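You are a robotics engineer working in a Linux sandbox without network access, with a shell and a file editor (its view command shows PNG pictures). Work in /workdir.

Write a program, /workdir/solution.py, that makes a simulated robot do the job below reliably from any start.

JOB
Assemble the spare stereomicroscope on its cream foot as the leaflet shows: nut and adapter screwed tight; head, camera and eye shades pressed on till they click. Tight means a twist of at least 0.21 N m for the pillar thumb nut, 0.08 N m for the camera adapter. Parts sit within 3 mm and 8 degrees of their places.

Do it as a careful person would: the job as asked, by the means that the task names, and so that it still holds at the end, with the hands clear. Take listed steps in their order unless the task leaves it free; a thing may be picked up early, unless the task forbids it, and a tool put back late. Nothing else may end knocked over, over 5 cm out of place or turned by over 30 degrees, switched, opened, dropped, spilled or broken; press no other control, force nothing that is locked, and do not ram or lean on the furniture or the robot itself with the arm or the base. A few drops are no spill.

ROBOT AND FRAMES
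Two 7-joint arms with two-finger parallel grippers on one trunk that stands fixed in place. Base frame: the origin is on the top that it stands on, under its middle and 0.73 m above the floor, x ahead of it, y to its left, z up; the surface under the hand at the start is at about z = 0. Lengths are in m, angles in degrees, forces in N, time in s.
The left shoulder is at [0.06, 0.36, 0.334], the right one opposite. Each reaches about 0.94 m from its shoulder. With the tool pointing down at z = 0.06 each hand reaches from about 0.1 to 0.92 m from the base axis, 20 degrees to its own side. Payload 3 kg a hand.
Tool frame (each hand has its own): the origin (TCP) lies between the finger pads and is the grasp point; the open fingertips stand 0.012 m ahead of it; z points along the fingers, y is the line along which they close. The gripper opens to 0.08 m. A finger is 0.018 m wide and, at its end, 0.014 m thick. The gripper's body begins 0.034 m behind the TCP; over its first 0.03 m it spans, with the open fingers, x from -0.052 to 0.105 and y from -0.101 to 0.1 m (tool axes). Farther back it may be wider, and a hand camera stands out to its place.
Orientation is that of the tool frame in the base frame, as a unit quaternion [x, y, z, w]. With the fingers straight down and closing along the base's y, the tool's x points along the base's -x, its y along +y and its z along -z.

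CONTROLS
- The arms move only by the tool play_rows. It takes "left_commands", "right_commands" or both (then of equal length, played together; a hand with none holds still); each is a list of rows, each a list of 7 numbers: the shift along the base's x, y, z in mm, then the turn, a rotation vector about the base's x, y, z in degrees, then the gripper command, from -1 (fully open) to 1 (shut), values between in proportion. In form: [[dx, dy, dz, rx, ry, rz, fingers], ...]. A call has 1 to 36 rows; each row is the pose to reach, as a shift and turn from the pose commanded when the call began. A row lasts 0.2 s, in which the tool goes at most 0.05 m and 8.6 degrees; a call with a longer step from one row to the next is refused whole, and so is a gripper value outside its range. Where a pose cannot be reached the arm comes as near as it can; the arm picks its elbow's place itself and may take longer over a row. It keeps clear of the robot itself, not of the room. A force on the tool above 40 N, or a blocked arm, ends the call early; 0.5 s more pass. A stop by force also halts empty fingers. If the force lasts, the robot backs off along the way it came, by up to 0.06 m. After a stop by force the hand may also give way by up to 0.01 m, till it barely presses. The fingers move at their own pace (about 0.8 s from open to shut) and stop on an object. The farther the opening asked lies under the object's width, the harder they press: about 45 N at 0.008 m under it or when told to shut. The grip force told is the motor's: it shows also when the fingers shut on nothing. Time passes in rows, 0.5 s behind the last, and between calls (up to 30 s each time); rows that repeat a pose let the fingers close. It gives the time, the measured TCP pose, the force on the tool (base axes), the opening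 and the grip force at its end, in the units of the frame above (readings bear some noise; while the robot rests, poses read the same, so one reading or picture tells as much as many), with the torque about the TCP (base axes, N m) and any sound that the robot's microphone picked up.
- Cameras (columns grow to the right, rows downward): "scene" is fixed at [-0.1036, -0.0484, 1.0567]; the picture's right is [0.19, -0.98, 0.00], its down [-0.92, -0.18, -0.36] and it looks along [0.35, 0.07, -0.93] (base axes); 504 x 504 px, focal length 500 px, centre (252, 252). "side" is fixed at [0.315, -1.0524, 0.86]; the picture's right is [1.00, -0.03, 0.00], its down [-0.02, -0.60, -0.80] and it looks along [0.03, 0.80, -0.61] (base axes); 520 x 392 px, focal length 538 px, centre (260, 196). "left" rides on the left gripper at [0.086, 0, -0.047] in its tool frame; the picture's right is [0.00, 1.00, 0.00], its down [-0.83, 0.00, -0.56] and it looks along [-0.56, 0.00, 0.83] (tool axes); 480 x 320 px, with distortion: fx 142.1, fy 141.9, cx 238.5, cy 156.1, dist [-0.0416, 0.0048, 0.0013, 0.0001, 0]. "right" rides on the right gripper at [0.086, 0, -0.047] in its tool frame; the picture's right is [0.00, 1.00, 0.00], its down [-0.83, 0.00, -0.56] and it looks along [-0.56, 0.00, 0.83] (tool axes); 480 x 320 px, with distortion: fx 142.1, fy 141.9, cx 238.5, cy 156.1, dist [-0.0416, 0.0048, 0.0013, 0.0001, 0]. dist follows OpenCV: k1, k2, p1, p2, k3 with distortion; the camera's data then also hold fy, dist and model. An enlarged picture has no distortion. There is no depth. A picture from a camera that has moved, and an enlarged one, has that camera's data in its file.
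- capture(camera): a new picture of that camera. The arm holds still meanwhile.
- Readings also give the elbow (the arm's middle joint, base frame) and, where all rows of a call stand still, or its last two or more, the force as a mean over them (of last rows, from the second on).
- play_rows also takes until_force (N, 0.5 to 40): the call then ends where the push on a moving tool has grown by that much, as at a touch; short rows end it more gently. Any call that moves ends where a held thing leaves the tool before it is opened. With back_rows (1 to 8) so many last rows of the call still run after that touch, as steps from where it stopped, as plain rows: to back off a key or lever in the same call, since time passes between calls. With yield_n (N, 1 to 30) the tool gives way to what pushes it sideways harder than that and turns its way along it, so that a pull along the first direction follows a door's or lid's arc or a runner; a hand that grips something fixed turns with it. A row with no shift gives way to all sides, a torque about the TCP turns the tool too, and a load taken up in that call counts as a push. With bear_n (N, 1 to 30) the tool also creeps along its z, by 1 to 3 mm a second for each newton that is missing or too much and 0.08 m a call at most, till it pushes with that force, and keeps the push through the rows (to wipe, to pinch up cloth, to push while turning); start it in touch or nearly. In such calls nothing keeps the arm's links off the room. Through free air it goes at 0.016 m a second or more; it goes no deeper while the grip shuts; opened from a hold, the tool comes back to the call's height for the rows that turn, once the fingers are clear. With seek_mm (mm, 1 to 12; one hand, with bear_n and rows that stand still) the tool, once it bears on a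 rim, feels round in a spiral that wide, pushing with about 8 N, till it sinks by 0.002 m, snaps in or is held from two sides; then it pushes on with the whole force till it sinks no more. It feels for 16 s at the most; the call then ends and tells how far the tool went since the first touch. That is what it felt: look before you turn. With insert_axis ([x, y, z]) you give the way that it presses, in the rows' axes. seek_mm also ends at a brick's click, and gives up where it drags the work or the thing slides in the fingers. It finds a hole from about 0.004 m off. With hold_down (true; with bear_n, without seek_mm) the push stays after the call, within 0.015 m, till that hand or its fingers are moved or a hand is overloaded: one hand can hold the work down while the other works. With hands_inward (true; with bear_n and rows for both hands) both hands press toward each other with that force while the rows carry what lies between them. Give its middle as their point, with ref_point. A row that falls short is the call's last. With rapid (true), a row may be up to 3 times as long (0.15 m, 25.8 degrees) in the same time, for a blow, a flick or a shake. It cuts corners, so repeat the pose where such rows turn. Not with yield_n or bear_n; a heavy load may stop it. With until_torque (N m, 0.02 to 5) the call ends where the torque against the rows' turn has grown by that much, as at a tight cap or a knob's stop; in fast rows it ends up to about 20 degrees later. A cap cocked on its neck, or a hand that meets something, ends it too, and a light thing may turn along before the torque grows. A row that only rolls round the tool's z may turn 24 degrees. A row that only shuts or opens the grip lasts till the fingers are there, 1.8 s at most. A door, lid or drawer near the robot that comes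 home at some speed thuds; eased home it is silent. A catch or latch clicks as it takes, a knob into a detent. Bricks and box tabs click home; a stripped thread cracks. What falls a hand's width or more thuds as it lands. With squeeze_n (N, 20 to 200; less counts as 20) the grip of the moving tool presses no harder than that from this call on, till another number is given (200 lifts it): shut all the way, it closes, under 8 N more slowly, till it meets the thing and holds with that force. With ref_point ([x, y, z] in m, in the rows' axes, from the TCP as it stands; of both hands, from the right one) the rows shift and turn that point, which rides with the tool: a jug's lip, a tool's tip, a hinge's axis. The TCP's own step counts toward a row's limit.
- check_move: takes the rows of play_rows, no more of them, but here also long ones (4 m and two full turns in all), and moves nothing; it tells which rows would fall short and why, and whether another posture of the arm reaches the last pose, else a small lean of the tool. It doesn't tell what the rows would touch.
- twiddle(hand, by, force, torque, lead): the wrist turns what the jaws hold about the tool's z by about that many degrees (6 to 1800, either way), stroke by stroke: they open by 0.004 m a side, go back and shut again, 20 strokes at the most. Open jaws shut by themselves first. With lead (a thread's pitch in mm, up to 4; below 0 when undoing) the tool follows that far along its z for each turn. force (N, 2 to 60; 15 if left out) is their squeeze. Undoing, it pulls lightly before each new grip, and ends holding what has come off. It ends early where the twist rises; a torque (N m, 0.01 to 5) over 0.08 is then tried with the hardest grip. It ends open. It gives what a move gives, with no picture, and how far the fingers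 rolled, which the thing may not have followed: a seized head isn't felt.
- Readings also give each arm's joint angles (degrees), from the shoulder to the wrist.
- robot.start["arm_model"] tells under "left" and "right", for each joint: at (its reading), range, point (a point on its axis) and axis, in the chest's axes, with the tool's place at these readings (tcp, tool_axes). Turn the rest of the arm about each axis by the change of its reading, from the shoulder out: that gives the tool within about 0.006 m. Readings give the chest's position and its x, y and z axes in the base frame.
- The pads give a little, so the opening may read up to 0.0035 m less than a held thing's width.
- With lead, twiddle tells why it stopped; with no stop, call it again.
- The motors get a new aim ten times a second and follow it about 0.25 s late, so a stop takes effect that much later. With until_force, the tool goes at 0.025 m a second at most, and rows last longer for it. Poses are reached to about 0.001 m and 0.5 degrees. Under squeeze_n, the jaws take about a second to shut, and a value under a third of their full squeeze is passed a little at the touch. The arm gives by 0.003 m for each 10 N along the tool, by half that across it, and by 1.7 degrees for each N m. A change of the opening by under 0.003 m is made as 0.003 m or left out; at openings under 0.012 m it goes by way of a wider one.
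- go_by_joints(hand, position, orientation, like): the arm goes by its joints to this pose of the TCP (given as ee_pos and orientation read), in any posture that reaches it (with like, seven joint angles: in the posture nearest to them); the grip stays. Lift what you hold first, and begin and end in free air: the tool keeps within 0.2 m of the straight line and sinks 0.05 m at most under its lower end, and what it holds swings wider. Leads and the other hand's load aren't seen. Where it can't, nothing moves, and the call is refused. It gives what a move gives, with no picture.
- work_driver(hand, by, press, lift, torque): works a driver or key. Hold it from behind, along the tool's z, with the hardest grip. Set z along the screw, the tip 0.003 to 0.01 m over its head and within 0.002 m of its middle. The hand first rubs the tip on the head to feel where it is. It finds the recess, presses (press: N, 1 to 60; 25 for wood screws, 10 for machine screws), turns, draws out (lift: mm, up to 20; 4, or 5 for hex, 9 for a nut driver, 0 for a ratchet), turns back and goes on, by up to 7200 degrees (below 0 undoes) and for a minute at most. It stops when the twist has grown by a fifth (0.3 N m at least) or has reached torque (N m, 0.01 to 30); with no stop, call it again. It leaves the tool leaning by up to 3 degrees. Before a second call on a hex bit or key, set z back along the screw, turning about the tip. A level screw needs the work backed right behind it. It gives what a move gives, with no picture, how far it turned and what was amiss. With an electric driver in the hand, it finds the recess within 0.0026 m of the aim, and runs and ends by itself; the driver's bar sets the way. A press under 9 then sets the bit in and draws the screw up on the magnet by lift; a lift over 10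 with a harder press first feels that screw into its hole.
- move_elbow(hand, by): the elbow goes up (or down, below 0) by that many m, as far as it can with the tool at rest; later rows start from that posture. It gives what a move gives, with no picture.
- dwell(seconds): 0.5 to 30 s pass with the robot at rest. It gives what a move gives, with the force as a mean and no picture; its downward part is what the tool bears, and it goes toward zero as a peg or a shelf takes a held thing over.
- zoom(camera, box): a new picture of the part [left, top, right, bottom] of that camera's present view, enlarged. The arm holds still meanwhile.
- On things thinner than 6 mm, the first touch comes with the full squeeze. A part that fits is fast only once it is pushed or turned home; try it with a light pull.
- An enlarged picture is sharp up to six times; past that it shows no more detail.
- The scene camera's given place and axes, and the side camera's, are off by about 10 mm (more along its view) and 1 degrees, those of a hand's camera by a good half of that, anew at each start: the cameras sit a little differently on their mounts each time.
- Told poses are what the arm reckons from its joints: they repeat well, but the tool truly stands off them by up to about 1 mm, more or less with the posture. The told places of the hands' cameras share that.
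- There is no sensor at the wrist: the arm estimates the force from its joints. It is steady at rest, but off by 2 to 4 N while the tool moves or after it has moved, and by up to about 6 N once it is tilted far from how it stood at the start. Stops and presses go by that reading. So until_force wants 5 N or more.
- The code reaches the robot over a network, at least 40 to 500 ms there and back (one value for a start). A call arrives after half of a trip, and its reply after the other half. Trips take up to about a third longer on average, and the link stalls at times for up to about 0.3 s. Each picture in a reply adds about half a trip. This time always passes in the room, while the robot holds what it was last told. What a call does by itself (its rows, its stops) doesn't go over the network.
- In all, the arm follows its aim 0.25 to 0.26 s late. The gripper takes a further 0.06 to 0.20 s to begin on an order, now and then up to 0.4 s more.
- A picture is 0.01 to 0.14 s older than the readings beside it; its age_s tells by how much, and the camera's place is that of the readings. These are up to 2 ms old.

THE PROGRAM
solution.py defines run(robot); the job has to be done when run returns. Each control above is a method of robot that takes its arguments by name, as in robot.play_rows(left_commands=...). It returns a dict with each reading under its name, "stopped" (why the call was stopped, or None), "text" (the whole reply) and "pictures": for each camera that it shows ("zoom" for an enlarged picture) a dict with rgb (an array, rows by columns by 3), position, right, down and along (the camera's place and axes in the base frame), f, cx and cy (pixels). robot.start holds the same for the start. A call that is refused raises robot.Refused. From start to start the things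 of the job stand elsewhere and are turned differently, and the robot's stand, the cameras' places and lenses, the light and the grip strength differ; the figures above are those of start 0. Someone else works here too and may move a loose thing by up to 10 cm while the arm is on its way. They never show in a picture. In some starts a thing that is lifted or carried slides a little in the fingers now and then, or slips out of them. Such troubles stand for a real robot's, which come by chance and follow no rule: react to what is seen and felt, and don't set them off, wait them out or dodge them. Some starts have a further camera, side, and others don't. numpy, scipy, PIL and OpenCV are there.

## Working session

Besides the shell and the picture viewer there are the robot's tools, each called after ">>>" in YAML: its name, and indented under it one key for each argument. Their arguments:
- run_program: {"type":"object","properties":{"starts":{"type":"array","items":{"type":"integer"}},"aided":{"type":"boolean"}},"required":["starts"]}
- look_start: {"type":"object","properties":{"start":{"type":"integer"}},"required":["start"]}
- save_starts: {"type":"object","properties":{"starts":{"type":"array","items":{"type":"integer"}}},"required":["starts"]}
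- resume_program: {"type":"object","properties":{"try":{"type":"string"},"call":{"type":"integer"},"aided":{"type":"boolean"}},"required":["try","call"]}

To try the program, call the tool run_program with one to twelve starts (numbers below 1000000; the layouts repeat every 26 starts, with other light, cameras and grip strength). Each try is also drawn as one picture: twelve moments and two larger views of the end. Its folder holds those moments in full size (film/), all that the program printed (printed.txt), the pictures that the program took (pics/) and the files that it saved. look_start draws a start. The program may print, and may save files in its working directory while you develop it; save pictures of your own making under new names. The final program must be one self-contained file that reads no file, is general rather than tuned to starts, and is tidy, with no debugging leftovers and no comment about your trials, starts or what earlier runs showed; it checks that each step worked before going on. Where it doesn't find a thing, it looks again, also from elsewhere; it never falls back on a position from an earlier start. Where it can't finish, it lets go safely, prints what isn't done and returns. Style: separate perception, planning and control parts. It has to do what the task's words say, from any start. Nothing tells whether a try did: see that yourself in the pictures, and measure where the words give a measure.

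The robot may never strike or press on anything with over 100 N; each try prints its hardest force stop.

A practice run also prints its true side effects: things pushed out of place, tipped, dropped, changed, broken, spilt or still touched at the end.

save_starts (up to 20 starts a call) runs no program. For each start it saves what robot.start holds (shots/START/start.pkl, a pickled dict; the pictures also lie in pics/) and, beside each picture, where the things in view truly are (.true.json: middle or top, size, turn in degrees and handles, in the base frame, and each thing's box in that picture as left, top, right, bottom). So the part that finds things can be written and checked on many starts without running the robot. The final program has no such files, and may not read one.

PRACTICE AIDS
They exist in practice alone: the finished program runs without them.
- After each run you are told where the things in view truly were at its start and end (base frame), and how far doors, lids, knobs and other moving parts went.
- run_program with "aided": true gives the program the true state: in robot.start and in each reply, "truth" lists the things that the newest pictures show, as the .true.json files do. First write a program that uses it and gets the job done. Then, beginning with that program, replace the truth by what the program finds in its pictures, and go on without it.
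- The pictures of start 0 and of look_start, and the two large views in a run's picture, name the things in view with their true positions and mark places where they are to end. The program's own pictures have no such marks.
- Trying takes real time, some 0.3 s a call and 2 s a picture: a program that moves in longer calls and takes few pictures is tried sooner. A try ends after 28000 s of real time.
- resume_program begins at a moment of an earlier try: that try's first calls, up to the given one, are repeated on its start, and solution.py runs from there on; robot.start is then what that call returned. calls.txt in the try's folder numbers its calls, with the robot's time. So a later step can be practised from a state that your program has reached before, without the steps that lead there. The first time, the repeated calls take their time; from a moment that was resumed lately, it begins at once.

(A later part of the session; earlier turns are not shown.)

```bash
cd /workdir && wc -l src/*.py && cat mk.sh && cat src/j_observer.py
```

```text
   103 src/a_geometry.py
   132 src/b_solids.py
   206 src/b_xkit.py
   307 src/c_vision.py
   156 src/c_wsurvey.py
    95 src/d_kinematics.py
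   317 src/e_planning.py
   133 src/f_control.py
   325 src/g_bench.py
   124 src/h_eyes.py
   106 src/i_mover.py
   308 src/j_observer.py
   201 src/k_handler.py
   277 src/l_job.py
  2790 total
#!/bin/bash
cd /workdir; cat src/[a-l]_*.py "$@" > solution.py; python3 -m pyflakes solution.py 2>/dev/null | head; python3 -c "import runpy; runpy.run_path('solution.py')"; rm -f detail.txt
# ======================================================================================
# Perception: keeping the model of the bench up to date
# ======================================================================================

class Observer:
    """Measures single parts from close by."""

    def __init__(self, mover):
        self.mover, self.bench = mover, mover.bench
        self.cameras = {hand: HandCamera(arm) for hand, arm in mover.arms.items()}

    def look(self, hand, point, radius):
        """A view of the surroundings of a point, with the hands and what they hold as cover."""
        view, load = self.cameras[hand].look(point, radius), self.mover.loads[hand]
        if self.mover.steadying:
            arm = self.mover.arms[self.mover.steadying]
            view = view.behind(placed(hand_solids(arm.opening), arm.pose))
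        return view.behind(placed(load.part.kind.solids, self.cameras[hand].tool_in(view) @ load.in_tool) if load else ())

    def find_load(self, hand):
        """Looks at a held part. It is where it was last seen, unless the view shows better that it has slid between
        the pads. A long slide has to show more plainly than a short one."""
        camera, load = self.cameras[hand], self.mover.loads[hand]
        kind = load.part.kind
        view = camera.look(transform(camera.arm.pose @ load.in_tool, kind.centre), kind.radius + 0.012)
        tool = camera.tool_in(view)

        def merit(fit):
            length, angle = np.linalg.norm(twist_between(tool, fit.pose @ inverse(load.as_gripped)).reshape(2, 3), axis=1)
            return fit.support + 0.6 * view.colour_match(Part(kind, fit.pose)) - 12 * length - 0.17 * angle

        steady = relocate([view], Part(kind, tool @ load.in_tool), (0.5, 0.7, 0.5, 0.3, 0.7, 0.3), tool)
        slid = max((relocate([view], Part(kind, tool @ load.as_gripped), (3, 0.7, 3, 0.5, 6, 0.5), tool, reach,
                             range(-swing, swing + 1, 6), ((0, 0, 1), (1, 0, 0)))
                    for reach, swing in ((0, 0), (0.005, 6), (0.012, 24))), key=merit)
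        load.in_tool = inverse(tool) @ (slid if merit(slid) > merit(steady) + 0.03 else steady).pose

    def among_others(self, views, parts):
        """The views with every other part nearby as cover."""
        cover = [solid for other in self.bench.parts() for solid in other.solids
                 if other not in parts and np.linalg.norm(other.centre - parts[0].centre) < 0.16 + other.kind.radius]
        return [view.behind(cover) for view in views]

    def bears_out(self, view, part):
        return convincing(relocate([view], part, (0.7, 0.7, 0.7, 0.3, 0.3, 0.7)).support, view.colour_match(part))

    def find_loose(self, views, part, reach):
        """Finds a part on the table near where it was; raises Trouble if the newest view does not show it."""
        views = self.among_others(views, [part])
        swings = range(-12, 13, 4) if part.kind.period or abs(part.pose[2, 2]) < 0.9 else (0,)
        part.pose = relocate(views, part, (4, 4, 0.4, 0.2, 0.2, 4), None, reach, swings).pose
        if not self.bears_out(views[-1], part):
            self.bench.forget(part)
            raise Surprise(f"the {part.kind.name} is not where it was")

    def examine(self, part, reach):
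        """Goes round a part that has turned up in a new place, to tell how it rests. Forgets it if it is not there."""
        views, distance = [], 0.12 + 1.3 * part.kind.radius
        hands = [hand for hand in HANDS[::1 if part.centre[1] > 0 else -1] if not self.mover.loads[hand]]
        for hand in hands:
            for bearing in (-120, 0, 120) if len(views) < 2 else ():
                if self.mover.visit(hand, [self.cameras[hand].aimed(part.centre, distance + more, bearing + aside, *tilts)
                                           for more, tilts in ((0, (45, 12)), (0.06, (30, 0))) for aside in (0, -25, 25)]):
                    views.append(self.look(hand, part.centre, part.kind.radius + 0.025))
        if views:
            part.pose = identify(self.among_others(views, [part]), part.kind, part.centre[:2], reach)
            if part.pose is None:
                self.bench.forget(part)

    def find_assembly(self, view):
        """The foot, with what sits firmly on it, is where it was, unless the view shows better that it was pushed."""
        self.bench.reseat()
        foot, firm = self.bench.foot, self.bench.fitted[:LEAFLET.index(HEAD_STEP) + 1]
        views, whole = self.among_others([view], firm), joined(firm, foot.pose)
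        steady = relocate(views, whole, (1, 1, 0.3, 0.1, 0.1, 0.2), whole.pose)
        if steady.count < 60:
            return
        pushed = relocate(views, whole, (3, 3, 0.3, 0.1, 0.1, 2), whole.pose, 0.008, (-3, 0, 3))
        fit = pushed if pushed.support > steady.support + 0.08 else steady
        if fit.support < 0.2:
            raise Surprise("the microscope is not where it was")
        foot.pose = levelled(fit.pose)
        self.bench.reseat()

    def find_fitted(self, views, part, roughly):
        """Finds a fitted part within its play, and moves the parts fitted after it along. The head is taken to have
        turned far only if the views show that better."""
        play = 0.5 + 1.5 * self.bench.level(part.kind)
        tilt = 1.0 if part.kind is EYEPIECE else 0.25
        doubt = (min(play, 2), min(play, 2), 0.5, tilt, tilt, 2 if part.kind.period else 0.01)
        views, reach = self.among_others(views, [part]), play * MM if roughly and play > 2 else 0
        fit = relocate(views, part, doubt, part.pose, reach)
        if part.kind is HEAD and roughly:
            turned = relocate(views, part, doubt, part.pose, reach, range(-24, 25, 4))
            fit = turned if turned.evidence > fit.evidence + 5 else fit
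        self.bench.move_from(part, fit.pose @ inverse(part.pose))
        if part.kind is HEAD:
            self.bench.head_turn = wrap(heading(part.pose) - heading(self.bench.foot.pose))

    def find_seat(self, views, step, roughly):
        """Finds the part that takes this step's part, by way of the head if that carries it."""
        if self.bench.level(step.parent) > self.bench.level(HEAD):
            self.find_fitted(views, self.bench.find(HEAD), roughly)
            roughly = False
        self.find_fitted(views, self.bench.parent(step), roughly)

    def head_offset(self):
        """Goes to look at the microscope with each hand. Returns the head's pose relative to its place over the foot."""
        foot, head, offsets = self.bench.foot, self.bench.find(HEAD), []
        for (hand, camera), side in zip(self.cameras.items(), (-90, 90)):
            stations = [camera.aimed(head.centre, 0.22, side + aside, 22, 0) for aside in (0, -30, 30, -60, 60)]
            if self.mover.visit(hand, stations):
                view = self.look(hand, head.centre - 0.06 * UP, 0.13)
                self.find_assembly(view)
                fit = relocate(self.among_others([view], [foot]), foot, (2, 2, 0.2, 0.03, 0.03, 1), foot.pose)
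                foot.pose = levelled(fit.pose)
                self.bench.reseat()
                self.find_fitted([view], head, True)
                offsets.append(twist_between(self.bench.seat(HEAD_STEP), head.pose))
        if not offsets:
            raise Trouble("no hand can get a view of the head")
        return levelled(nudged(np.eye(4), np.mean(offsets, axis=0)))

    def find_on_seat(self, view, step):
        """Finds this step's part on its seat or on the way in; raises Trouble if the view does not show it there."""
        part = self.bench.perched = self.bench.perched or Part(step.kind, self.bench.seat(step))
        if step.kind is not HEAD:
            self.find_seat([view], step, True)
        seat = self.bench.seat(step)
        view, = self.among_others([view], [part])
        swings = range(-40, 41, 5) if step.kind in (CLIP, HEAD) else (0,)
        poses = [seat @ mm(z=height) @ turn(z=swing) for height in range(0, int(step.entry) + 4, 2) for swing in swings]
        part.pose = search(view, step.kind.solids, poses, 1.5 * MM, seat[:3, :2].T).pose
        part.pose = relocate([view], part, (0.8, 0.8, 3, 1.5, 1.5, 3 if step.kind.period else 0.01), part.pose).pose
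        if not self.bears_out(view, part):
            self.bench.perched = None
            raise Surprise(f"the {step.kind.name} is not to be seen on its seat")


# From where the table is scanned: the hand, its camera's place, the tool's lean and two corners of what it covers.
STATIONS = (("left", (0.36, 0.36, 0.55), -13, (0.0, 0.0), (0.85, 0.85)),
            ("left", (0.26, 0.14, 0.55), -16, (-0.08, -0.25), (0.7, 0.6)),
            ("right", (0.36, -0.36, 0.55), -13, (0.0, -0.62), (0.85, 0.1)),
            ("right", (0.26, -0.12, 0.55), -16, (-0.08, -0.55), (0.7, 0.3)))
OTHER_PLACES = ((0, 0, 0), (0.12, -0.05, 0), (-0.03, -0.1, 0.03))

# From where the foot is seen for calibration: bearing, slant, the tool's lean and distance.
FOOT_VIEWS = ((0, 25, 0, 0.28), (-70, 45, 5, 0.27), (-140, 25, 0, 0.28),
              (180, 40, 15, 0.25), (140, 25, 0, 0.22), (70, 45, 5, 0.27))


def walls(low, high):
    """The walls behind and left of the top. What lies right of the part that was seen is taken to be in use, and
    no arm is to reach round the back of the camera's pole."""
    back, left = np.subtract(high, 8 * MM)
    return [box((back, -2, 0), (2, 2, 2)), box((-1, left, 0), (2, 2, 2)),
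            box((-1, -0.01, 0), (-0.15, 0.01, 2)), box((-0.15, -0.01, 0), (-0.05, 0.01, 0.5)),
            box((-1, -2, 0), (2, low[1], 0.3 if low[1] < -0.59 else 2))]


def unseen(height):
    return box((0.12, -1, 0), (1, 1, height))


class Surveyor:
    """Finds out what is on the bench, at first and whenever a part has gone astray."""

    def __init__(self, mover, observer):
        self.mover, self.bench, self.observer, self.cameras = mover, mover.bench, observer, observer.cameras
        self.top = None

    def scan(self, stations=STATIONS, offset=(0, 0, 0)):
        """Pairs of a hand and its sheet, one for each station that an empty hand can reach."""
        sheets = []
        for hand, eye, lean, low, high in stations:
            camera = self.cameras[hand]
            if not self.mover.loads[hand] and self.mover.visit(hand, [camera.aimed(np.add(eye, offset), 0, 0, 0, lean)]):
                links = [solid for arm in self.mover.arms.values() for solid in arm_solids(arm.kinematics, arm.posture)]
                sheets.append((hand, camera.scan(low, high, [link for link in links if link.at[2, 3] < eye[2] - 0.1])))
        return sheets

    def overviews(self, sheets):
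        return [self.cameras[hand].overview(sheet) for hand, sheet in sheets]

    def find_easel(self, views, spot, reach, turns):
        finder = Finder(views, [Part(STAND, np.eye(4))] + self.bench.fitted, self.top)
        merit, pose = finder.locate(EASEL, np.eye(4), spot, reach, turns)
        if merit > 0:
            self.bench.fixtures[1:] = [Part(EASEL, pose)]

    def find_foot(self, views):
        """The foot in the view that shows it best, or None. Before calibration the views do not agree."""
        found = [candidate for view in views for finder in [Finder([view], self.bench.fixtures, self.top)]
                 for spot, radius in finder.blobs() for candidate in finder.candidates([FOOT], spot, radius, False)
                 if finder.in_sight(candidate[1])]
        return max(found, key=lambda candidate: candidate[0], default=(0, None))[1]

    def follow_microscope(self, views, least):
        """Looks for the foot, with all that is on it, within a shove of where it was. Tells whether it has moved by
        more than `least`."""
        self.bench.reseat()
        foot = self.bench.foot
        whole, turns = joined(self.bench.fitted, foot.pose), heading(foot.pose) + np.arange(-42, 43, 7)
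        finder = Finder(views, self.bench.fixtures, self.top)
        merit, pose = finder.locate(whole.kind, np.eye(4), foot.pose[:2, 3], 0.12, turns)
        change, ends = levelled(pose) @ inverse(foot.pose), [foot.pose @ mm(y=y) for y in (-80, 80)]
        moved = merit > 0.15 and max(gap(change @ end, end) for end in ends) > least
        if moved:
            self.bench.move_from(foot, change)
        return moved

    def sight_foot(self, hand, bearing, slant, lean, distance, roughly):
        """The view and the fit of the foot from one side; None if the hand cannot get there."""
        camera, foot = self.cameras[hand], self.bench.foot
        if not self.mover.visit(hand, [camera.aimed(foot.centre - 0.03 * UP, distance + more, bearing + aside, slant, lean)
                                       for more in (0, 0.05) for aside in (0, -20, 20)]):
            return None
        view = camera.look(foot.centre - 0.02 * UP, 0.12)
        depths, swings = (range(-18, 19, 9), range(-4, 5, 2)) if roughly else ((-6, 0, 6), (0,))
        poses = [along(foot.pose @ turn(z=swing), view.pose[:3, 2], depth * MM) for depth in depths for swing in swings]
        fit = refine([view], FOOT.solids, search(view, FOOT.solids, poses, 0.025).pose, (8, 8, 15, 2, 2, 2))
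        return view, refine([view], FOOT.solids, fit.pose, (8, 8, 15, 2, 2, 2))

    def calibrate(self, hand):
        """Calibrates a camera on the foot. Tells whether the foot stayed in one place meanwhile."""
        camera, sightings = self.cameras[hand], []
        for side in FOOT_VIEWS:
            view, fit = self.sight_foot(hand, *side, not sightings) or (None, None)
            if fit and fit.support > 0.3:
                sightings.append(camera.sighting(view, fit))
                if camera.calibrate(sightings, self.bench.foot) > 5 * MM:
                    camera.calibrate(sightings[-1:], self.bench.foot)
                    return False
            elif fit and self.follow_microscope(self.overviews(self.scan([STATIONS[1 + 2 * HANDS.index(hand)]])), 0.02):
                return False
        if len(sightings) < 3:
            raise Trouble(f"the {hand} camera did not see the foot from enough sides")
        return True

    def first_look(self):
        """Scans the table till the foot is found. Where no wall has been seen yet, the arms go no farther out than
        they stood. Returns the sheets and the foot."""
        low, high = self.mover.room_taken()
        sheets, views = [], []
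        for offset in OTHER_PLACES:
            for station in STATIONS:
                self.bench.room = [unseen(0.3)] + walls(low, np.maximum(high, (0.7, 0)))
                for hand, sheet in self.scan([station], offset):
                    sheets.append((hand, sheet))
                    views.append(self.cameras[hand].overview(sheet))
                    self.top = bench_top(views)
                    low, high = np.minimum(low, self.top[0]), np.maximum(high, self.top[1])
            if views:
                self.find_easel(views, (self.top[1, 0] - 0.21, 0.05), 0.3, np.arange(-24, 25, 6))
                foot = self.find_foot(views)
                if foot:
                    return sheets, foot
        raise Trouble("the microscope's foot is not to be seen")

    def explore(self):
        """Finds the walls, the leaflet and the foot, calibrates the cameras on the foot, and finds the parts."""
        self.bench.fitted = []
        sheets, foot = self.first_look()
        self.bench.fitted, first_place = [foot], foot.pose
        self.bench.room = [unseen(0.14)] + walls(*self.top)
        for hand in reversed(HANDS):
            if not any(self.calibrate(hand) for _ in range(4)):
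                raise Trouble("the microscope's foot does not stay in one place")
        views = self.overviews(self.scan() if gap(foot.pose, first_place) > 0.025 else sheets)
        self.top = bench_top(views)
        for easel in self.bench.fixtures[1:]:
            self.find_easel(views, easel.pose[:2, 3], 0.05, heading(easel.pose) + np.arange(-8, 9, 4))
        self.bench.room = walls(*self.top)
        self.bench.loose = Finder(views, self.bench.parts(), self.top).gather(self.missing())

    def missing(self):
        """The kinds of the parts whose places are not known."""
        held = [load.part for load in self.mover.loads.values() if load]
        known = Counter(part.kind for part in self.bench.parts() + held)
        return list((Counter(step.kind for step in LEAFLET) - known).elements())

    def update(self, views):
        """Forgets the parts that the views show to be gone, and looks for all that are missing."""
        finder = Finder(views, self.bench.fixtures + self.bench.fitted, self.top)
        self.bench.loose = [part for part in self.bench.loose if not finder.in_sight(part) or finder.confirms(part)]
        finder.note(self.bench.loose)
        found = finder.gather(self.missing(), any_rest=True)
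        self.bench.loose += found
        for part in found:
            self.observer.examine(part, 0.012)
        for kind in self.missing():
            for spot in finder.leftovers(kind)[:3]:
                if kind in self.missing():
                    self.bench.loose.append(Part(kind, shift(*spot) @ kind.usual_rest))
                    self.observer.examine(self.bench.loose[-1], 0.025)

    def review(self, kind):
        """Scans the table again, and then from other places, till there is a part of this kind to go on with."""
        for offset in OTHER_PLACES:
            views = self.overviews(self.scan(offset=offset))
            if views:
                self.follow_microscope(views, 6 * MM)
                self.update(views)
            if kind not in self.missing() or any(part.kind is kind for part in self.bench.loose):
                return
        raise Trouble(f"the {kind.name} is not to be seen anywhere")
```

```bash
cd /workdir && cat src/b_xkit.py src/c_wsurvey.py
```

```text
# Each paint against the bench's wood, in logarithms: red to green, blue to green, how far these may stray,
# and the least and the greatest brightness.
PAINTS = dict(cream=(-0.21, 0.23, 0.15, -0.3, 3), black=(-0.2, 0.25, 0.32, -3, 0.05),
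              metal=(-0.23, 0.29, 0.25, -3, 3), glass=(-0.38, 0.43, 0.3, -3, 3), blue=(-0.55, 0.8, 0.3, -3, 3),
              green=(-0.88, 0, 0.4, -3, 3), red=(0.6, 0.22, 0.45, -3, 3), yellow=(-0.05, -0.2, 0.45, -3, 3))
GROUNDS = dict(wood=(0, 0, 0.1, -0.8, 3), mat=(-0.68, 0.54, 0.1, -0.9, 3), line=(-0.52, 0.46, 0.1, -0.45, 3))


@dataclass(eq=False)
class Grip:
    tool: np.ndarray        # the tool's pose in the part's frame
    width: float
    cost: float


def grips(width, heights, pitches=(0,), yaws=(0,), at=(0, 0), back=0.0, cost=0.0):
    """Grips across a part. A pitch above 0 leans the hand away from its camera; `back` draws it out a little."""
    return [Grip(mm(*at, height) @ turn(z=yaw) @ turn(y=pitch) @ mm(z=back) @ FINGERS_DOWN, width * MM,
                 cost + abs(pitch) / 20 + 0.3 * rank)
            for rank, height in enumerate(heights) for pitch in pitches for yaw in yaws]


@dataclass(eq=False)
class Kind:
    """A sort of part. Its frame stands under the hole or shank by which it is fitted, with z as in the assembly."""
    name: str
    solids: list
    grips: list = field(default_factory=list)
    period: float = 0.0     # the least turn about z that makes no difference; 0 for a round part
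    lies: bool = False      # whether it is laid out on its side
    reversible: bool = False

    def turns(self, step=15):
        """The turns about z, at least `step` apart, that make no difference."""
        return [turn(z=angle) for angle in np.arange(0, 360, self.period or step)]

    @cached_property
    def hull(self):
        return np.concatenate([solid.corners() for solid in self.solids])

    @cached_property
    def outline(self):
        """A few of the hull's points, spread over it."""
        corners = self.hull[ConvexHull(self.hull).vertices]
        return corners[::len(corners) // 40 + 1]

    @cached_property
    def centre(self):
        return (self.hull.min(axis=0) + self.hull.max(axis=0)) / 2

    @cached_property
    def radius(self):
        return np.linalg.norm(self.hull - self.centre, axis=1).max()

    @cached_property
    def grain(self):
        return np.clip(self.radius / 18, 1.6 * MM, 5 * MM)

    @cached_property
    def skin(self):
        """Points spread over the faces, and the number of each one's paint."""
        patches = [solid.skin(self.grain) for solid in self.solids]
        paints = [list(PAINTS).index(solid.paint) for solid in self.solids]
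        return np.concatenate(patches), np.repeat(paints, [len(patch) for patch in patches])

    @cached_property
    def mass_centre(self):
        return np.average([solid.skin(self.grain).mean(axis=0) for solid in self.solids], axis=0,
                          weights=[solid.volume for solid in self.solids])

    @cached_property
    def rests(self):
        """The ways in which the part can stay on a table, with its centre over the origin; the most upright first."""
        faces = ConvexHull(self.hull - self.mass_centre).equations
        footings = -faces[:, None, :3] * faces[:, None, 3:]
        if self.period:
            leans = np.cross(faces[:, None, :3], np.vstack([np.eye(3), -np.eye(3)]))
            footings = footings + 0.04 * faces[:, None, 3:] * leans
        stable = (footings @ faces[:, :3].T + faces[:, 3]).max(axis=(1, 2)) < 0.02 * MM
        downs = [-UP]
        for down in faces[stable][np.argsort(-faces[stable, 3]), :3]:
            down = down if self.period else np.array([-np.hypot(*down[:2]), 0, down[2]])
            twins = [down * (side, side, end) for side in ((1, -1) if self.period == 180 else (1,))
                     for end in ((1, -1) if self.reversible else (1,))]
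            if all(angle_between(twin, other) > 20 for other in downs for twin in twins):
                downs.append(down)
        tilts = [turn(*unit(np.cross(down, -UP) + (0, 1e-9, 0)) * angle_between(down, -UP))
                 for down in sorted(downs, key=lambda down: down[2])]
        return [shift(*-transform(t, self.centre)[:2], -transform(t, self.hull)[:, 2].min()) @ t for t in tilts]

    @property
    def usual_rest(self):
        return self.rests[1 if self.lies else 0]

    def leanings(self, rest):
        """A rest, and the poses tilted over each side of it from which the part surely falls back to it."""
        poses, hull = [rest], transform(rest, self.hull)
        for axis in np.vstack([np.eye(3)[:2], -np.eye(3)[:2]]):
            tilts = [turn(*axis * angle) for angle in range(0, 56, 2)]
            heights = [transform(t @ rest, self.mass_centre)[2] - transform(t, hull)[:, 2].min() for t in tilts]
            safe = int(0.6 * np.append(np.diff(heights) > 0, False).argmin())
            pivot = hull[transform(tilts[safe], hull)[:, 2].argmin()]
            poses += [shift(*pivot[:2]) @ tilts[safe] @ shift(*-pivot) @ rest] if safe > 3 else []
        return poses


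LEANS = (0, 15, -15, 30, -25, 42, 51)
TUBES = [mm(side * 30, -19.4, 42) @ turn(x=30) for side in (1, -1)]
AXLES = [mm(z=26) @ turn(y=side * 90) for side in (1, -1)]

ARM_BASES = [solid.moved(mm(60, side * 360)) for side in (1, -1) for solid in (
    rod("cream", 10, 0, 20, core=(74, 85), at=mm(-70)), rod("cream", 72, 0, 60, core=(40, 0), at=mm(-40)),
    rod("cream", 64, 60, 140, core=(20, 0), at=mm(-20)), rod("cream", 57, 140, 330))]
STAND = Kind("robot's stand", [rod("black", 49, 0, 88), rod("black", 1, 87, 110, core=(96, 27), at=mm(-22)),
                               rod("black", 26, 0, 900, at=mm(-14, 0, 108) @ turn(y=-9)), *ARM_BASES])
EASEL = Kind("leaflet", [
    rod("cream", 1, -4, 0, core=(149, 210), at=mm(z=4) @ turn(y=-61) @ mm(150)),
    rod("metal", 1, 0, 3, core=(94, 210), at=mm(95))], period=360)
FOOT = Kind("microscope foot", [
    rod("cream", 15.5, 0, 15.6, bevel=1, core=(56.8, 71.8)),
    rod("cream", 8, 15.6, 18.5, core=(57.6, 45.7), at=mm(y=-26.8)),
    tube("cream", 28.8, 28.9, 18.4, 18.5, at=mm(y=-27)),
    rod("cream", 4, 15.6, 65, core=(14.9, 11.9), at=mm(y=57)),
    rod("metal", 1, 65, 136.4, core=(10.8, 7.8), at=mm(y=57)),
    rod("metal", 4.7, 136.4, 150.5, at=mm(y=57)),
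    *(rod("metal", 2.1, 18.5, 30.2, at=mm(side * 50, -19)) for side in (1, -1))], period=360)
DISC = Kind("stage disc", [rod("cream", 28, 0, 8.8)], grips(55.5, (17.2, 18.5), LEANS), reversible=True)
CLIP = Kind("stage clip", [rod("metal", 8.5, 0, 17.7, bevel=0.8, hole=3.9),
                           rod("metal", 0.1, 6.1, 7.1, core=(13.9, 3.4), at=mm(22))],
            grips(17, (16.5, 18), LEANS, (0, 180)) + grips(17, (21,), LEANS[:3], range(15, 360, 30), cost=1), period=360)
COLLAR = Kind("stop collar", [Solid("black", (1.2, 0), (5.5, 0), (5.5, 23.8), (1.2, 23.8), core=(12.8, 9.8))],
              grips(30.6, (26,), LEANS) + grips(36.6, (26,), LEANS, (90,)), period=180, reversible=True)
FOCUS_ARM = Kind("focus arm", [
    Solid("cream", (0.1, 0), (8, 0), (8, 47.6), (0.1, 47.6), core=(12.2, 9.2)),
    rod("cream", 2, 16.5, 32.9, core=(12.8, 18.7), at=mm(y=-36.2)),
    tube("cream", 26.6, 29.8, 18.9, 33.7, at=mm(y=-84)),
    rod("cream", 1.5, 0, 16.5, core=(8.5, 3.5), at=mm(y=-50)),
    rod("metal", 3, -38, 38, at=AXLES[0]), rod("metal", 9.2, -21.9, 21.9, at=AXLES[0])],
    grips(29.6, (33,), LEANS, (90, -90), at=(0, -36)) + grips(34.4, (48,), LEANS, (0, 180), cost=1)
    + grips(59.6, (31,), LEANS, (90, -90), at=(0, -84), cost=3), period=360)
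NUT = Kind("pillar thumb nut", [rod("black", 15.1, 0, 19, bevel=1.5, hole=6.3)], grips(31, (16.5,), LEANS))
WHEEL = Kind("focus wheel", [
    Solid("blue", (0, 4.2), (4.2, 0), (17.9, 0), (18.7, 0.8), (18.7, 18.5), (17.2, 20), (0, 20)),
    rod("metal", 9, 20, 20.2)],
    grips(37, (18,), (45, 30, 15, 0, -15)))
LIGHT = Kind("light ring", [
    Solid("black", (19.3, 0), (23.5, 0), (25.5, 2), (25.5, 21.5), (29.3, 21.5), (29.3, 35), (20.7, 35), (19.3, 33.4)),
    tube("cream", 25, 25.6, 2.8, 6.6), tube("yellow", 28.8, 29.4, 24.9, 31.2)], grips(58.5, (37,), LEANS))
OBJECTIVE = Kind("zoom objective", [
    rod("black", 18.7, 0, 43), tube("red", 18.2, 18.8, 3.4, 7.4), rod("cream", 26, 43, 52.7),
    rod("metal", 21.3, 52.7, 87, bevel=1.5), rod("glass", 14.9, 87, 87.1)], grips(43, (77,), LEANS))
ZOOM_RING = Kind("zoom ring", [tube("black", 22.7, 27.8, 0, 19.8)], grips(55.5, (18,), LEANS), reversible=True)
HEAD = Kind("binocular head", [
    rod("cream", 9.8, 13.8, 38.7, core=(35, 18)), tube("cream", 22, 26, 0, 13.8),
    rod("metal", 8.8, 38.7, 51.6, bevel=1, at=mm(y=12.1)), rod("glass", 6.8, 51.6, 51.7, at=mm(y=12.1)),
    *(tube("black", 11.3, 13.8, 3, 23.8, at=pose) for pose in TUBES)],
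    grips(55.6, (40,), (0,), (0, 180)), period=360)
ADAPTER = Kind("camera adapter", [rod("metal", 14.2, 0, 31.7), rod("black", 10.8, 31.7, 41, bevel=1)],
               grips(28.5, (21,), (-45, -60, -75, -90, 75, 90), back=4), lies=True)
CAMERA = Kind("camera", [
    tube("black", 12.8, 19.9, 0, 9.5), rod("red", 21.9, 9.5, 33.7, bevel=2), rod("glass", 13, 33.7, 33.9)],
    grips(43.8, (26,), LEANS))
EYEPIECE = Kind("eyepiece", [
    rod("metal", 10, 0, 19.3), rod("black", 14.3, 19.3, 41.2), tube("cream", 13.8, 14.4, 20.7, 22.8),
    rod("black", 12, 41.2, 49, bevel=1.2), rod("glass", 9, 49, 49.1)], grips(28, (37,), LEANS))
SHADE = Kind("eye shade", [Solid("green", (12.3, 0), (15.6, 0), (15.6, 8.2), (18, 17.2), (15.4, 17.2), (12.3, 8.2))],
             grips(36, (16,), LEANS))


@dataclass(eq=False)
class Step:
    """How one part is fitted. Heights are in mm above its seat."""
    kind: Kind
    parent: Kind            # the part that takes it
    seat: np.ndarray        # its pose in the parent's frame
    entry: float            # the height at which it first meets its parent
    action: str = "set"     # set, slide, press or screw
    stop: float = 0.0       # the height down to which a light push has to bring it
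    effort: float = 0.0     # the hardest push in N, or the twist in N m
    pitch: float = 0.0      # of a thread, in mm
    which: int = 0          # of two parents of one kind


LEAFLET = [
    Step(DISC, FOOT, mm(0, -27, 16), 4, stop=2),
    *(Step(CLIP, FOOT, mm(side * 50, -19, 19.5) @ turn(z=90 + side * 90), 12, stop=2) for side in (1, -1)),
    Step(COLLAR, FOOT, mm(0, 57, 66), 86, "slide", 28),
    Step(FOCUS_ARM, FOOT, mm(0, 57, 90), 62, stop=4),
    Step(NUT, FOCUS_ARM, mm(z=48), 14, "screw", 7.8, effort=0.36, pitch=1.25),
    *(Step(WHEEL, FOCUS_ARM, axle @ mm(z=23), 15) for axle in AXLES),
    Step(LIGHT, FOCUS_ARM, mm(0, -84, 12.3), 22, stop=4),
    Step(OBJECTIVE, LIGHT, mm(z=-8), 43, stop=4),
    Step(ZOOM_RING, OBJECTIVE, mm(z=54), 34, stop=4),
    Step(HEAD, OBJECTIVE, mm(z=74), 14, "press", 5, effort=32),
    Step(ADAPTER, HEAD, mm(0, 12.1, 40.3), 11.4, "screw", 2.7, effort=0.22, pitch=1.0),
    Step(CAMERA, ADAPTER, mm(z=31.7), 10, "press", 6.5, effort=30),
    *(Step(EYEPIECE, HEAD, pose @ mm(z=4.5), 20, stop=1) for pose in TUBES),
    *(Step(SHADE, EYEPIECE, mm(z=41.2), 8, "press", 2, effort=22, which=which) for which in (0, 1))]

HEAD_STEP = next(step for step in LEAFLET if step.kind is HEAD)

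SCREWING_GRIPS = {NUT: grips(31, (16.5,))[0], ADAPTER: grips(28.5, (27,))[0]}
STEADYING_GRIPS = [grip for side in (1, -1) for pitch in (-90, -80, -70, -60)
                   for grip in grips(58, (25,), (pitch,), (90 + side * 90,), (side * 38, 0), cost=pitch / 10 + 4.5)]


# ======================================================================================
# Perception: finding things in pictures that look down on the bench
# ======================================================================================

def wood_tone(picture):
    """The logarithms of the usual red, green and blue of the bench's wood."""
    tones = np.log(picture["rgb"][picture["known"] > 0] + 8.0)
    return np.median(tones[tones[:, 0] - tones[:, 2] > 0.45], axis=0).astype(np.float32)


def bench_top(views):
    """The lowest and the highest corner of the wooden top, as far as the views show it."""
    spots = []
    for view in views:
        wood = cv2.erode(((view.colouring(GROUNDS)[0] > 0.7) & view.known).astype(np.uint8), np.ones((7, 7), np.uint8))
        spots.append(view.on_level(np.argwhere(wood)[:, ::-1])[:, :2])
    return np.percentile(np.concatenate(spots), (0.2, 99.8), axis=0) + [[-4 * MM], [4 * MM]]


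class Finder:
    """Finds parts by their colours and then by their edges. What has been found covers its share of the views."""
    STRICT, LENIENT, LEAST_MERIT = 0.56, 0.44, 0.22

    def __init__(self, views, known, top):
        self.views = [view.behind(()) for view in views if view.paint_maps.size]
        self.free, self.least_match = [], self.STRICT
        for view in self.views:
            spots = view.on_level(np.indices(view.size).T)[..., :2]
            self.free.append(((spots > top[0]) & (spots < top[1])).all(axis=2))
        self.note(known)

    def note(self, parts):
        self.maps = []
        for view, free in zip(self.views, self.free):
            view.cover = view.cover + [solid for part in parts for solid in part.solids]
            free &= view.open_pixels()
            self.maps.append(np.pad(np.where(free, view.paint_maps - 0.5, 0), ((0, 0), (1, 1), (1, 1))))

    def sweep(self, kind, pose, shifts):
        """The number of a part's patches in the views and, for each shift of it, their surplus of matches."""
        surplus, count = np.zeros(len(shifts)), 1
        for view, maps in zip(self.views, self.maps):
            middle = view.project(transform(pose, kind.centre))
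            if (np.abs(middle - view.size / 2) - view.size / 2).max() > (kind.radius + shifts.max()) / MM:
                continue
            points, paints = view.patches(kind, pose)
            pixels = view.project(points)
            flow = np.array([view.project(points + MM * axis) - pixels for axis in np.eye(3)[:2]]) / MM
            places = (pixels + 1 + (shifts @ flow.reshape(2, -1)).reshape(len(shifts), -1, 2)).astype(int)
            places = np.clip(places, 0, view.size + 1)
            surplus += maps[paints, places[..., 1], places[..., 0]].sum(axis=1)
            count += np.count_nonzero(view.shows(pixels))
        return count, surplus

    def match(self, kind, pose):
        """How well the part's colours match the views, from 0 to 1."""
        count, surplus = self.sweep(kind, pose, np.zeros((1, 2)))
        return 0.5 + surplus[0] / count

    def in_sight(self, part):
        """Whether one of the views shows most of the place where a part was."""
        for view, free in zip(self.views, self.free):
            pixels = view.project(view.patches(part.kind, part.pose)[0])
            columns, rows = np.clip(pixels, 0, view.size - 1).astype(int).T
            if free[rows, columns].mean() > 0.8:
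                return True
        return False

    def confirms(self, part):
        fit = relocate(self.views, part, (3, 3, 0.3, 0.1, 0.1, 3))
        return self.match(part.kind, fit.pose) > self.LENIENT and fit.support > self.LEAST_MERIT

    def scan(self, kind, poses, reach, step):
        """The pose that matches best, among these shifted over the table by up to `reach`."""
        steps = np.arange(-int(reach / step), int(reach / step) + 1) * step
        shifts = np.stack(np.meshgrid(steps, steps), axis=-1).reshape(-1, 2)
        surplus = np.array([self.sweep(kind, pose, shifts)[1] for pose in poses])
        index, best = np.unravel_index(surplus.argmax(), surplus.shape)
        return shift(*shifts[best]) @ poses[index]

    def sharpen(self, kind, rest, pose, step, turning):
        """Improves a rough pose by colours and then by edges. The merit is the product of match and support."""
        if self.match(kind, pose) < self.least_match - 0.05:
            return 0.0, pose
        while step > 2.5 * MM:
            step /= 2
            swings = np.arange(-2, 3) * np.degrees(step / kind.radius) if turning else (0,)
            upright = pose @ inverse(rest)
            pose = self.scan(kind, [upright @ turn(z=angle) @ rest for angle in swings], 2.1 * step, step)
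        if self.match(kind, pose) < self.least_match:
            return 0.0, pose
        fit = relocate(self.views, Part(kind, pose), (5, 5, 0.3, 0.1, 0.1, 5))
        return fit.support * self.match(kind, fit.pose), fit.pose

    def locate(self, kind, rest, spot, reach, turns=None):
        """The merit and the pose of the likeliest fit near a spot. Each quarter of a turn gets its own chance."""
        step = np.clip(kind.radius / 6, 4 * MM, 20 * MM)
        if turns is None:
            period = kind.period if abs(rest[2, 2]) > 0.99 else 360
            turns = np.arange(0, period or 1, np.degrees(2 * step / kind.radius))
        rough = [self.scan(kind, [shift(*spot) @ turn(z=angle) @ rest for angle in quarter], reach, step)
                 for quarter in np.array_split(turns, int(np.ptp(turns) // 90) + 1)]
        best = max(self.match(kind, pose) for pose in rough)
        return max((self.sharpen(kind, rest, pose, step, len(turns) > 1)
                    for pose in rough if self.match(kind, pose) > best - 0.08), key=lambda fit: fit[0])

    def blobs(self):
        """The patches of foreground over the bench that nothing covers yet, those seen most steeply first."""
        found, square = [], np.ones((7, 7), np.uint8)
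        for view, free in zip(self.views, self.free):
            mask = cv2.erode(np.uint8(free), square) * (view.foreground > 0.5)
            mask = cv2.morphologyEx(mask, cv2.MORPH_OPEN, square[:4, :4])
            count, labels, sizes, _ = cv2.connectedComponentsWithStats(mask)
            for label in 1 + np.flatnonzero(sizes[1:, cv2.CC_STAT_AREA] > 110):
                middle, radius = cv2.minEnclosingCircle(cv2.findNonZero(np.uint8(labels == label)))
                spot = view.on_level(middle, 0.02)[:2]
                if radius < 180:
                    found.append((np.linalg.norm(spot - view.eye[:2]), spot, radius * MM))
        return [(spot, radius) for _, spot, radius in sorted(found, key=lambda blob: blob[0])]

    def leftovers(self, kind):
        """The places of the unexplained blobs that are about as large as a part, the nearest in size first."""
        spots = []
        for spot, radius in sorted(self.blobs(), key=lambda blob: abs(blob[1] - kind.radius)):
            if 0.4 < radius / kind.radius < 1.8 and all(np.linalg.norm(spot - other) > 0.03 for other in spots):
                spots.append(spot)
        return spots

    def candidates(self, kinds, spot, radius, any_rest):
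        """Each kind of part that could make a blob, with its merit."""
        for kind in dict.fromkeys(kinds):
            if radius > 0.45 * kind.radius:
                for rest in kind.rests if any_rest else [kind.usual_rest]:
                    merit, pose = self.locate(kind, rest, spot, abs(radius - 0.8 * kind.radius) + 0.008)
                    if merit > self.LEAST_MERIT:
                        yield merit, Part(kind, pose)

    def gather(self, kinds, any_rest=False):
        """As many as can be found of these parts: the plain ones first, then what fits the blobs left over."""
        kinds, found = list(kinds), []
        for self.least_match in (self.STRICT, self.LENIENT):
            tried, before = [], -1
            while kinds and len(found) > before:
                candidates, before = [], len(found)
                for spot, radius in self.blobs():
                    if all(np.linalg.norm(spot - other) > 0.018 or abs(radius - size) > 0.012 for other, size in tried):
                        tried.append((spot, radius))
                        candidates += self.candidates(kinds, spot, radius, any_rest)
                for _, part in sorted(candidates, key=lambda candidate: -candidate[0]):
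                    if part.kind in kinds and not any(part.overlaps(other) for other in found):
                        kinds.remove(part.kind)
                        found.append(part)
                self.note(found[before:])
        return found
```

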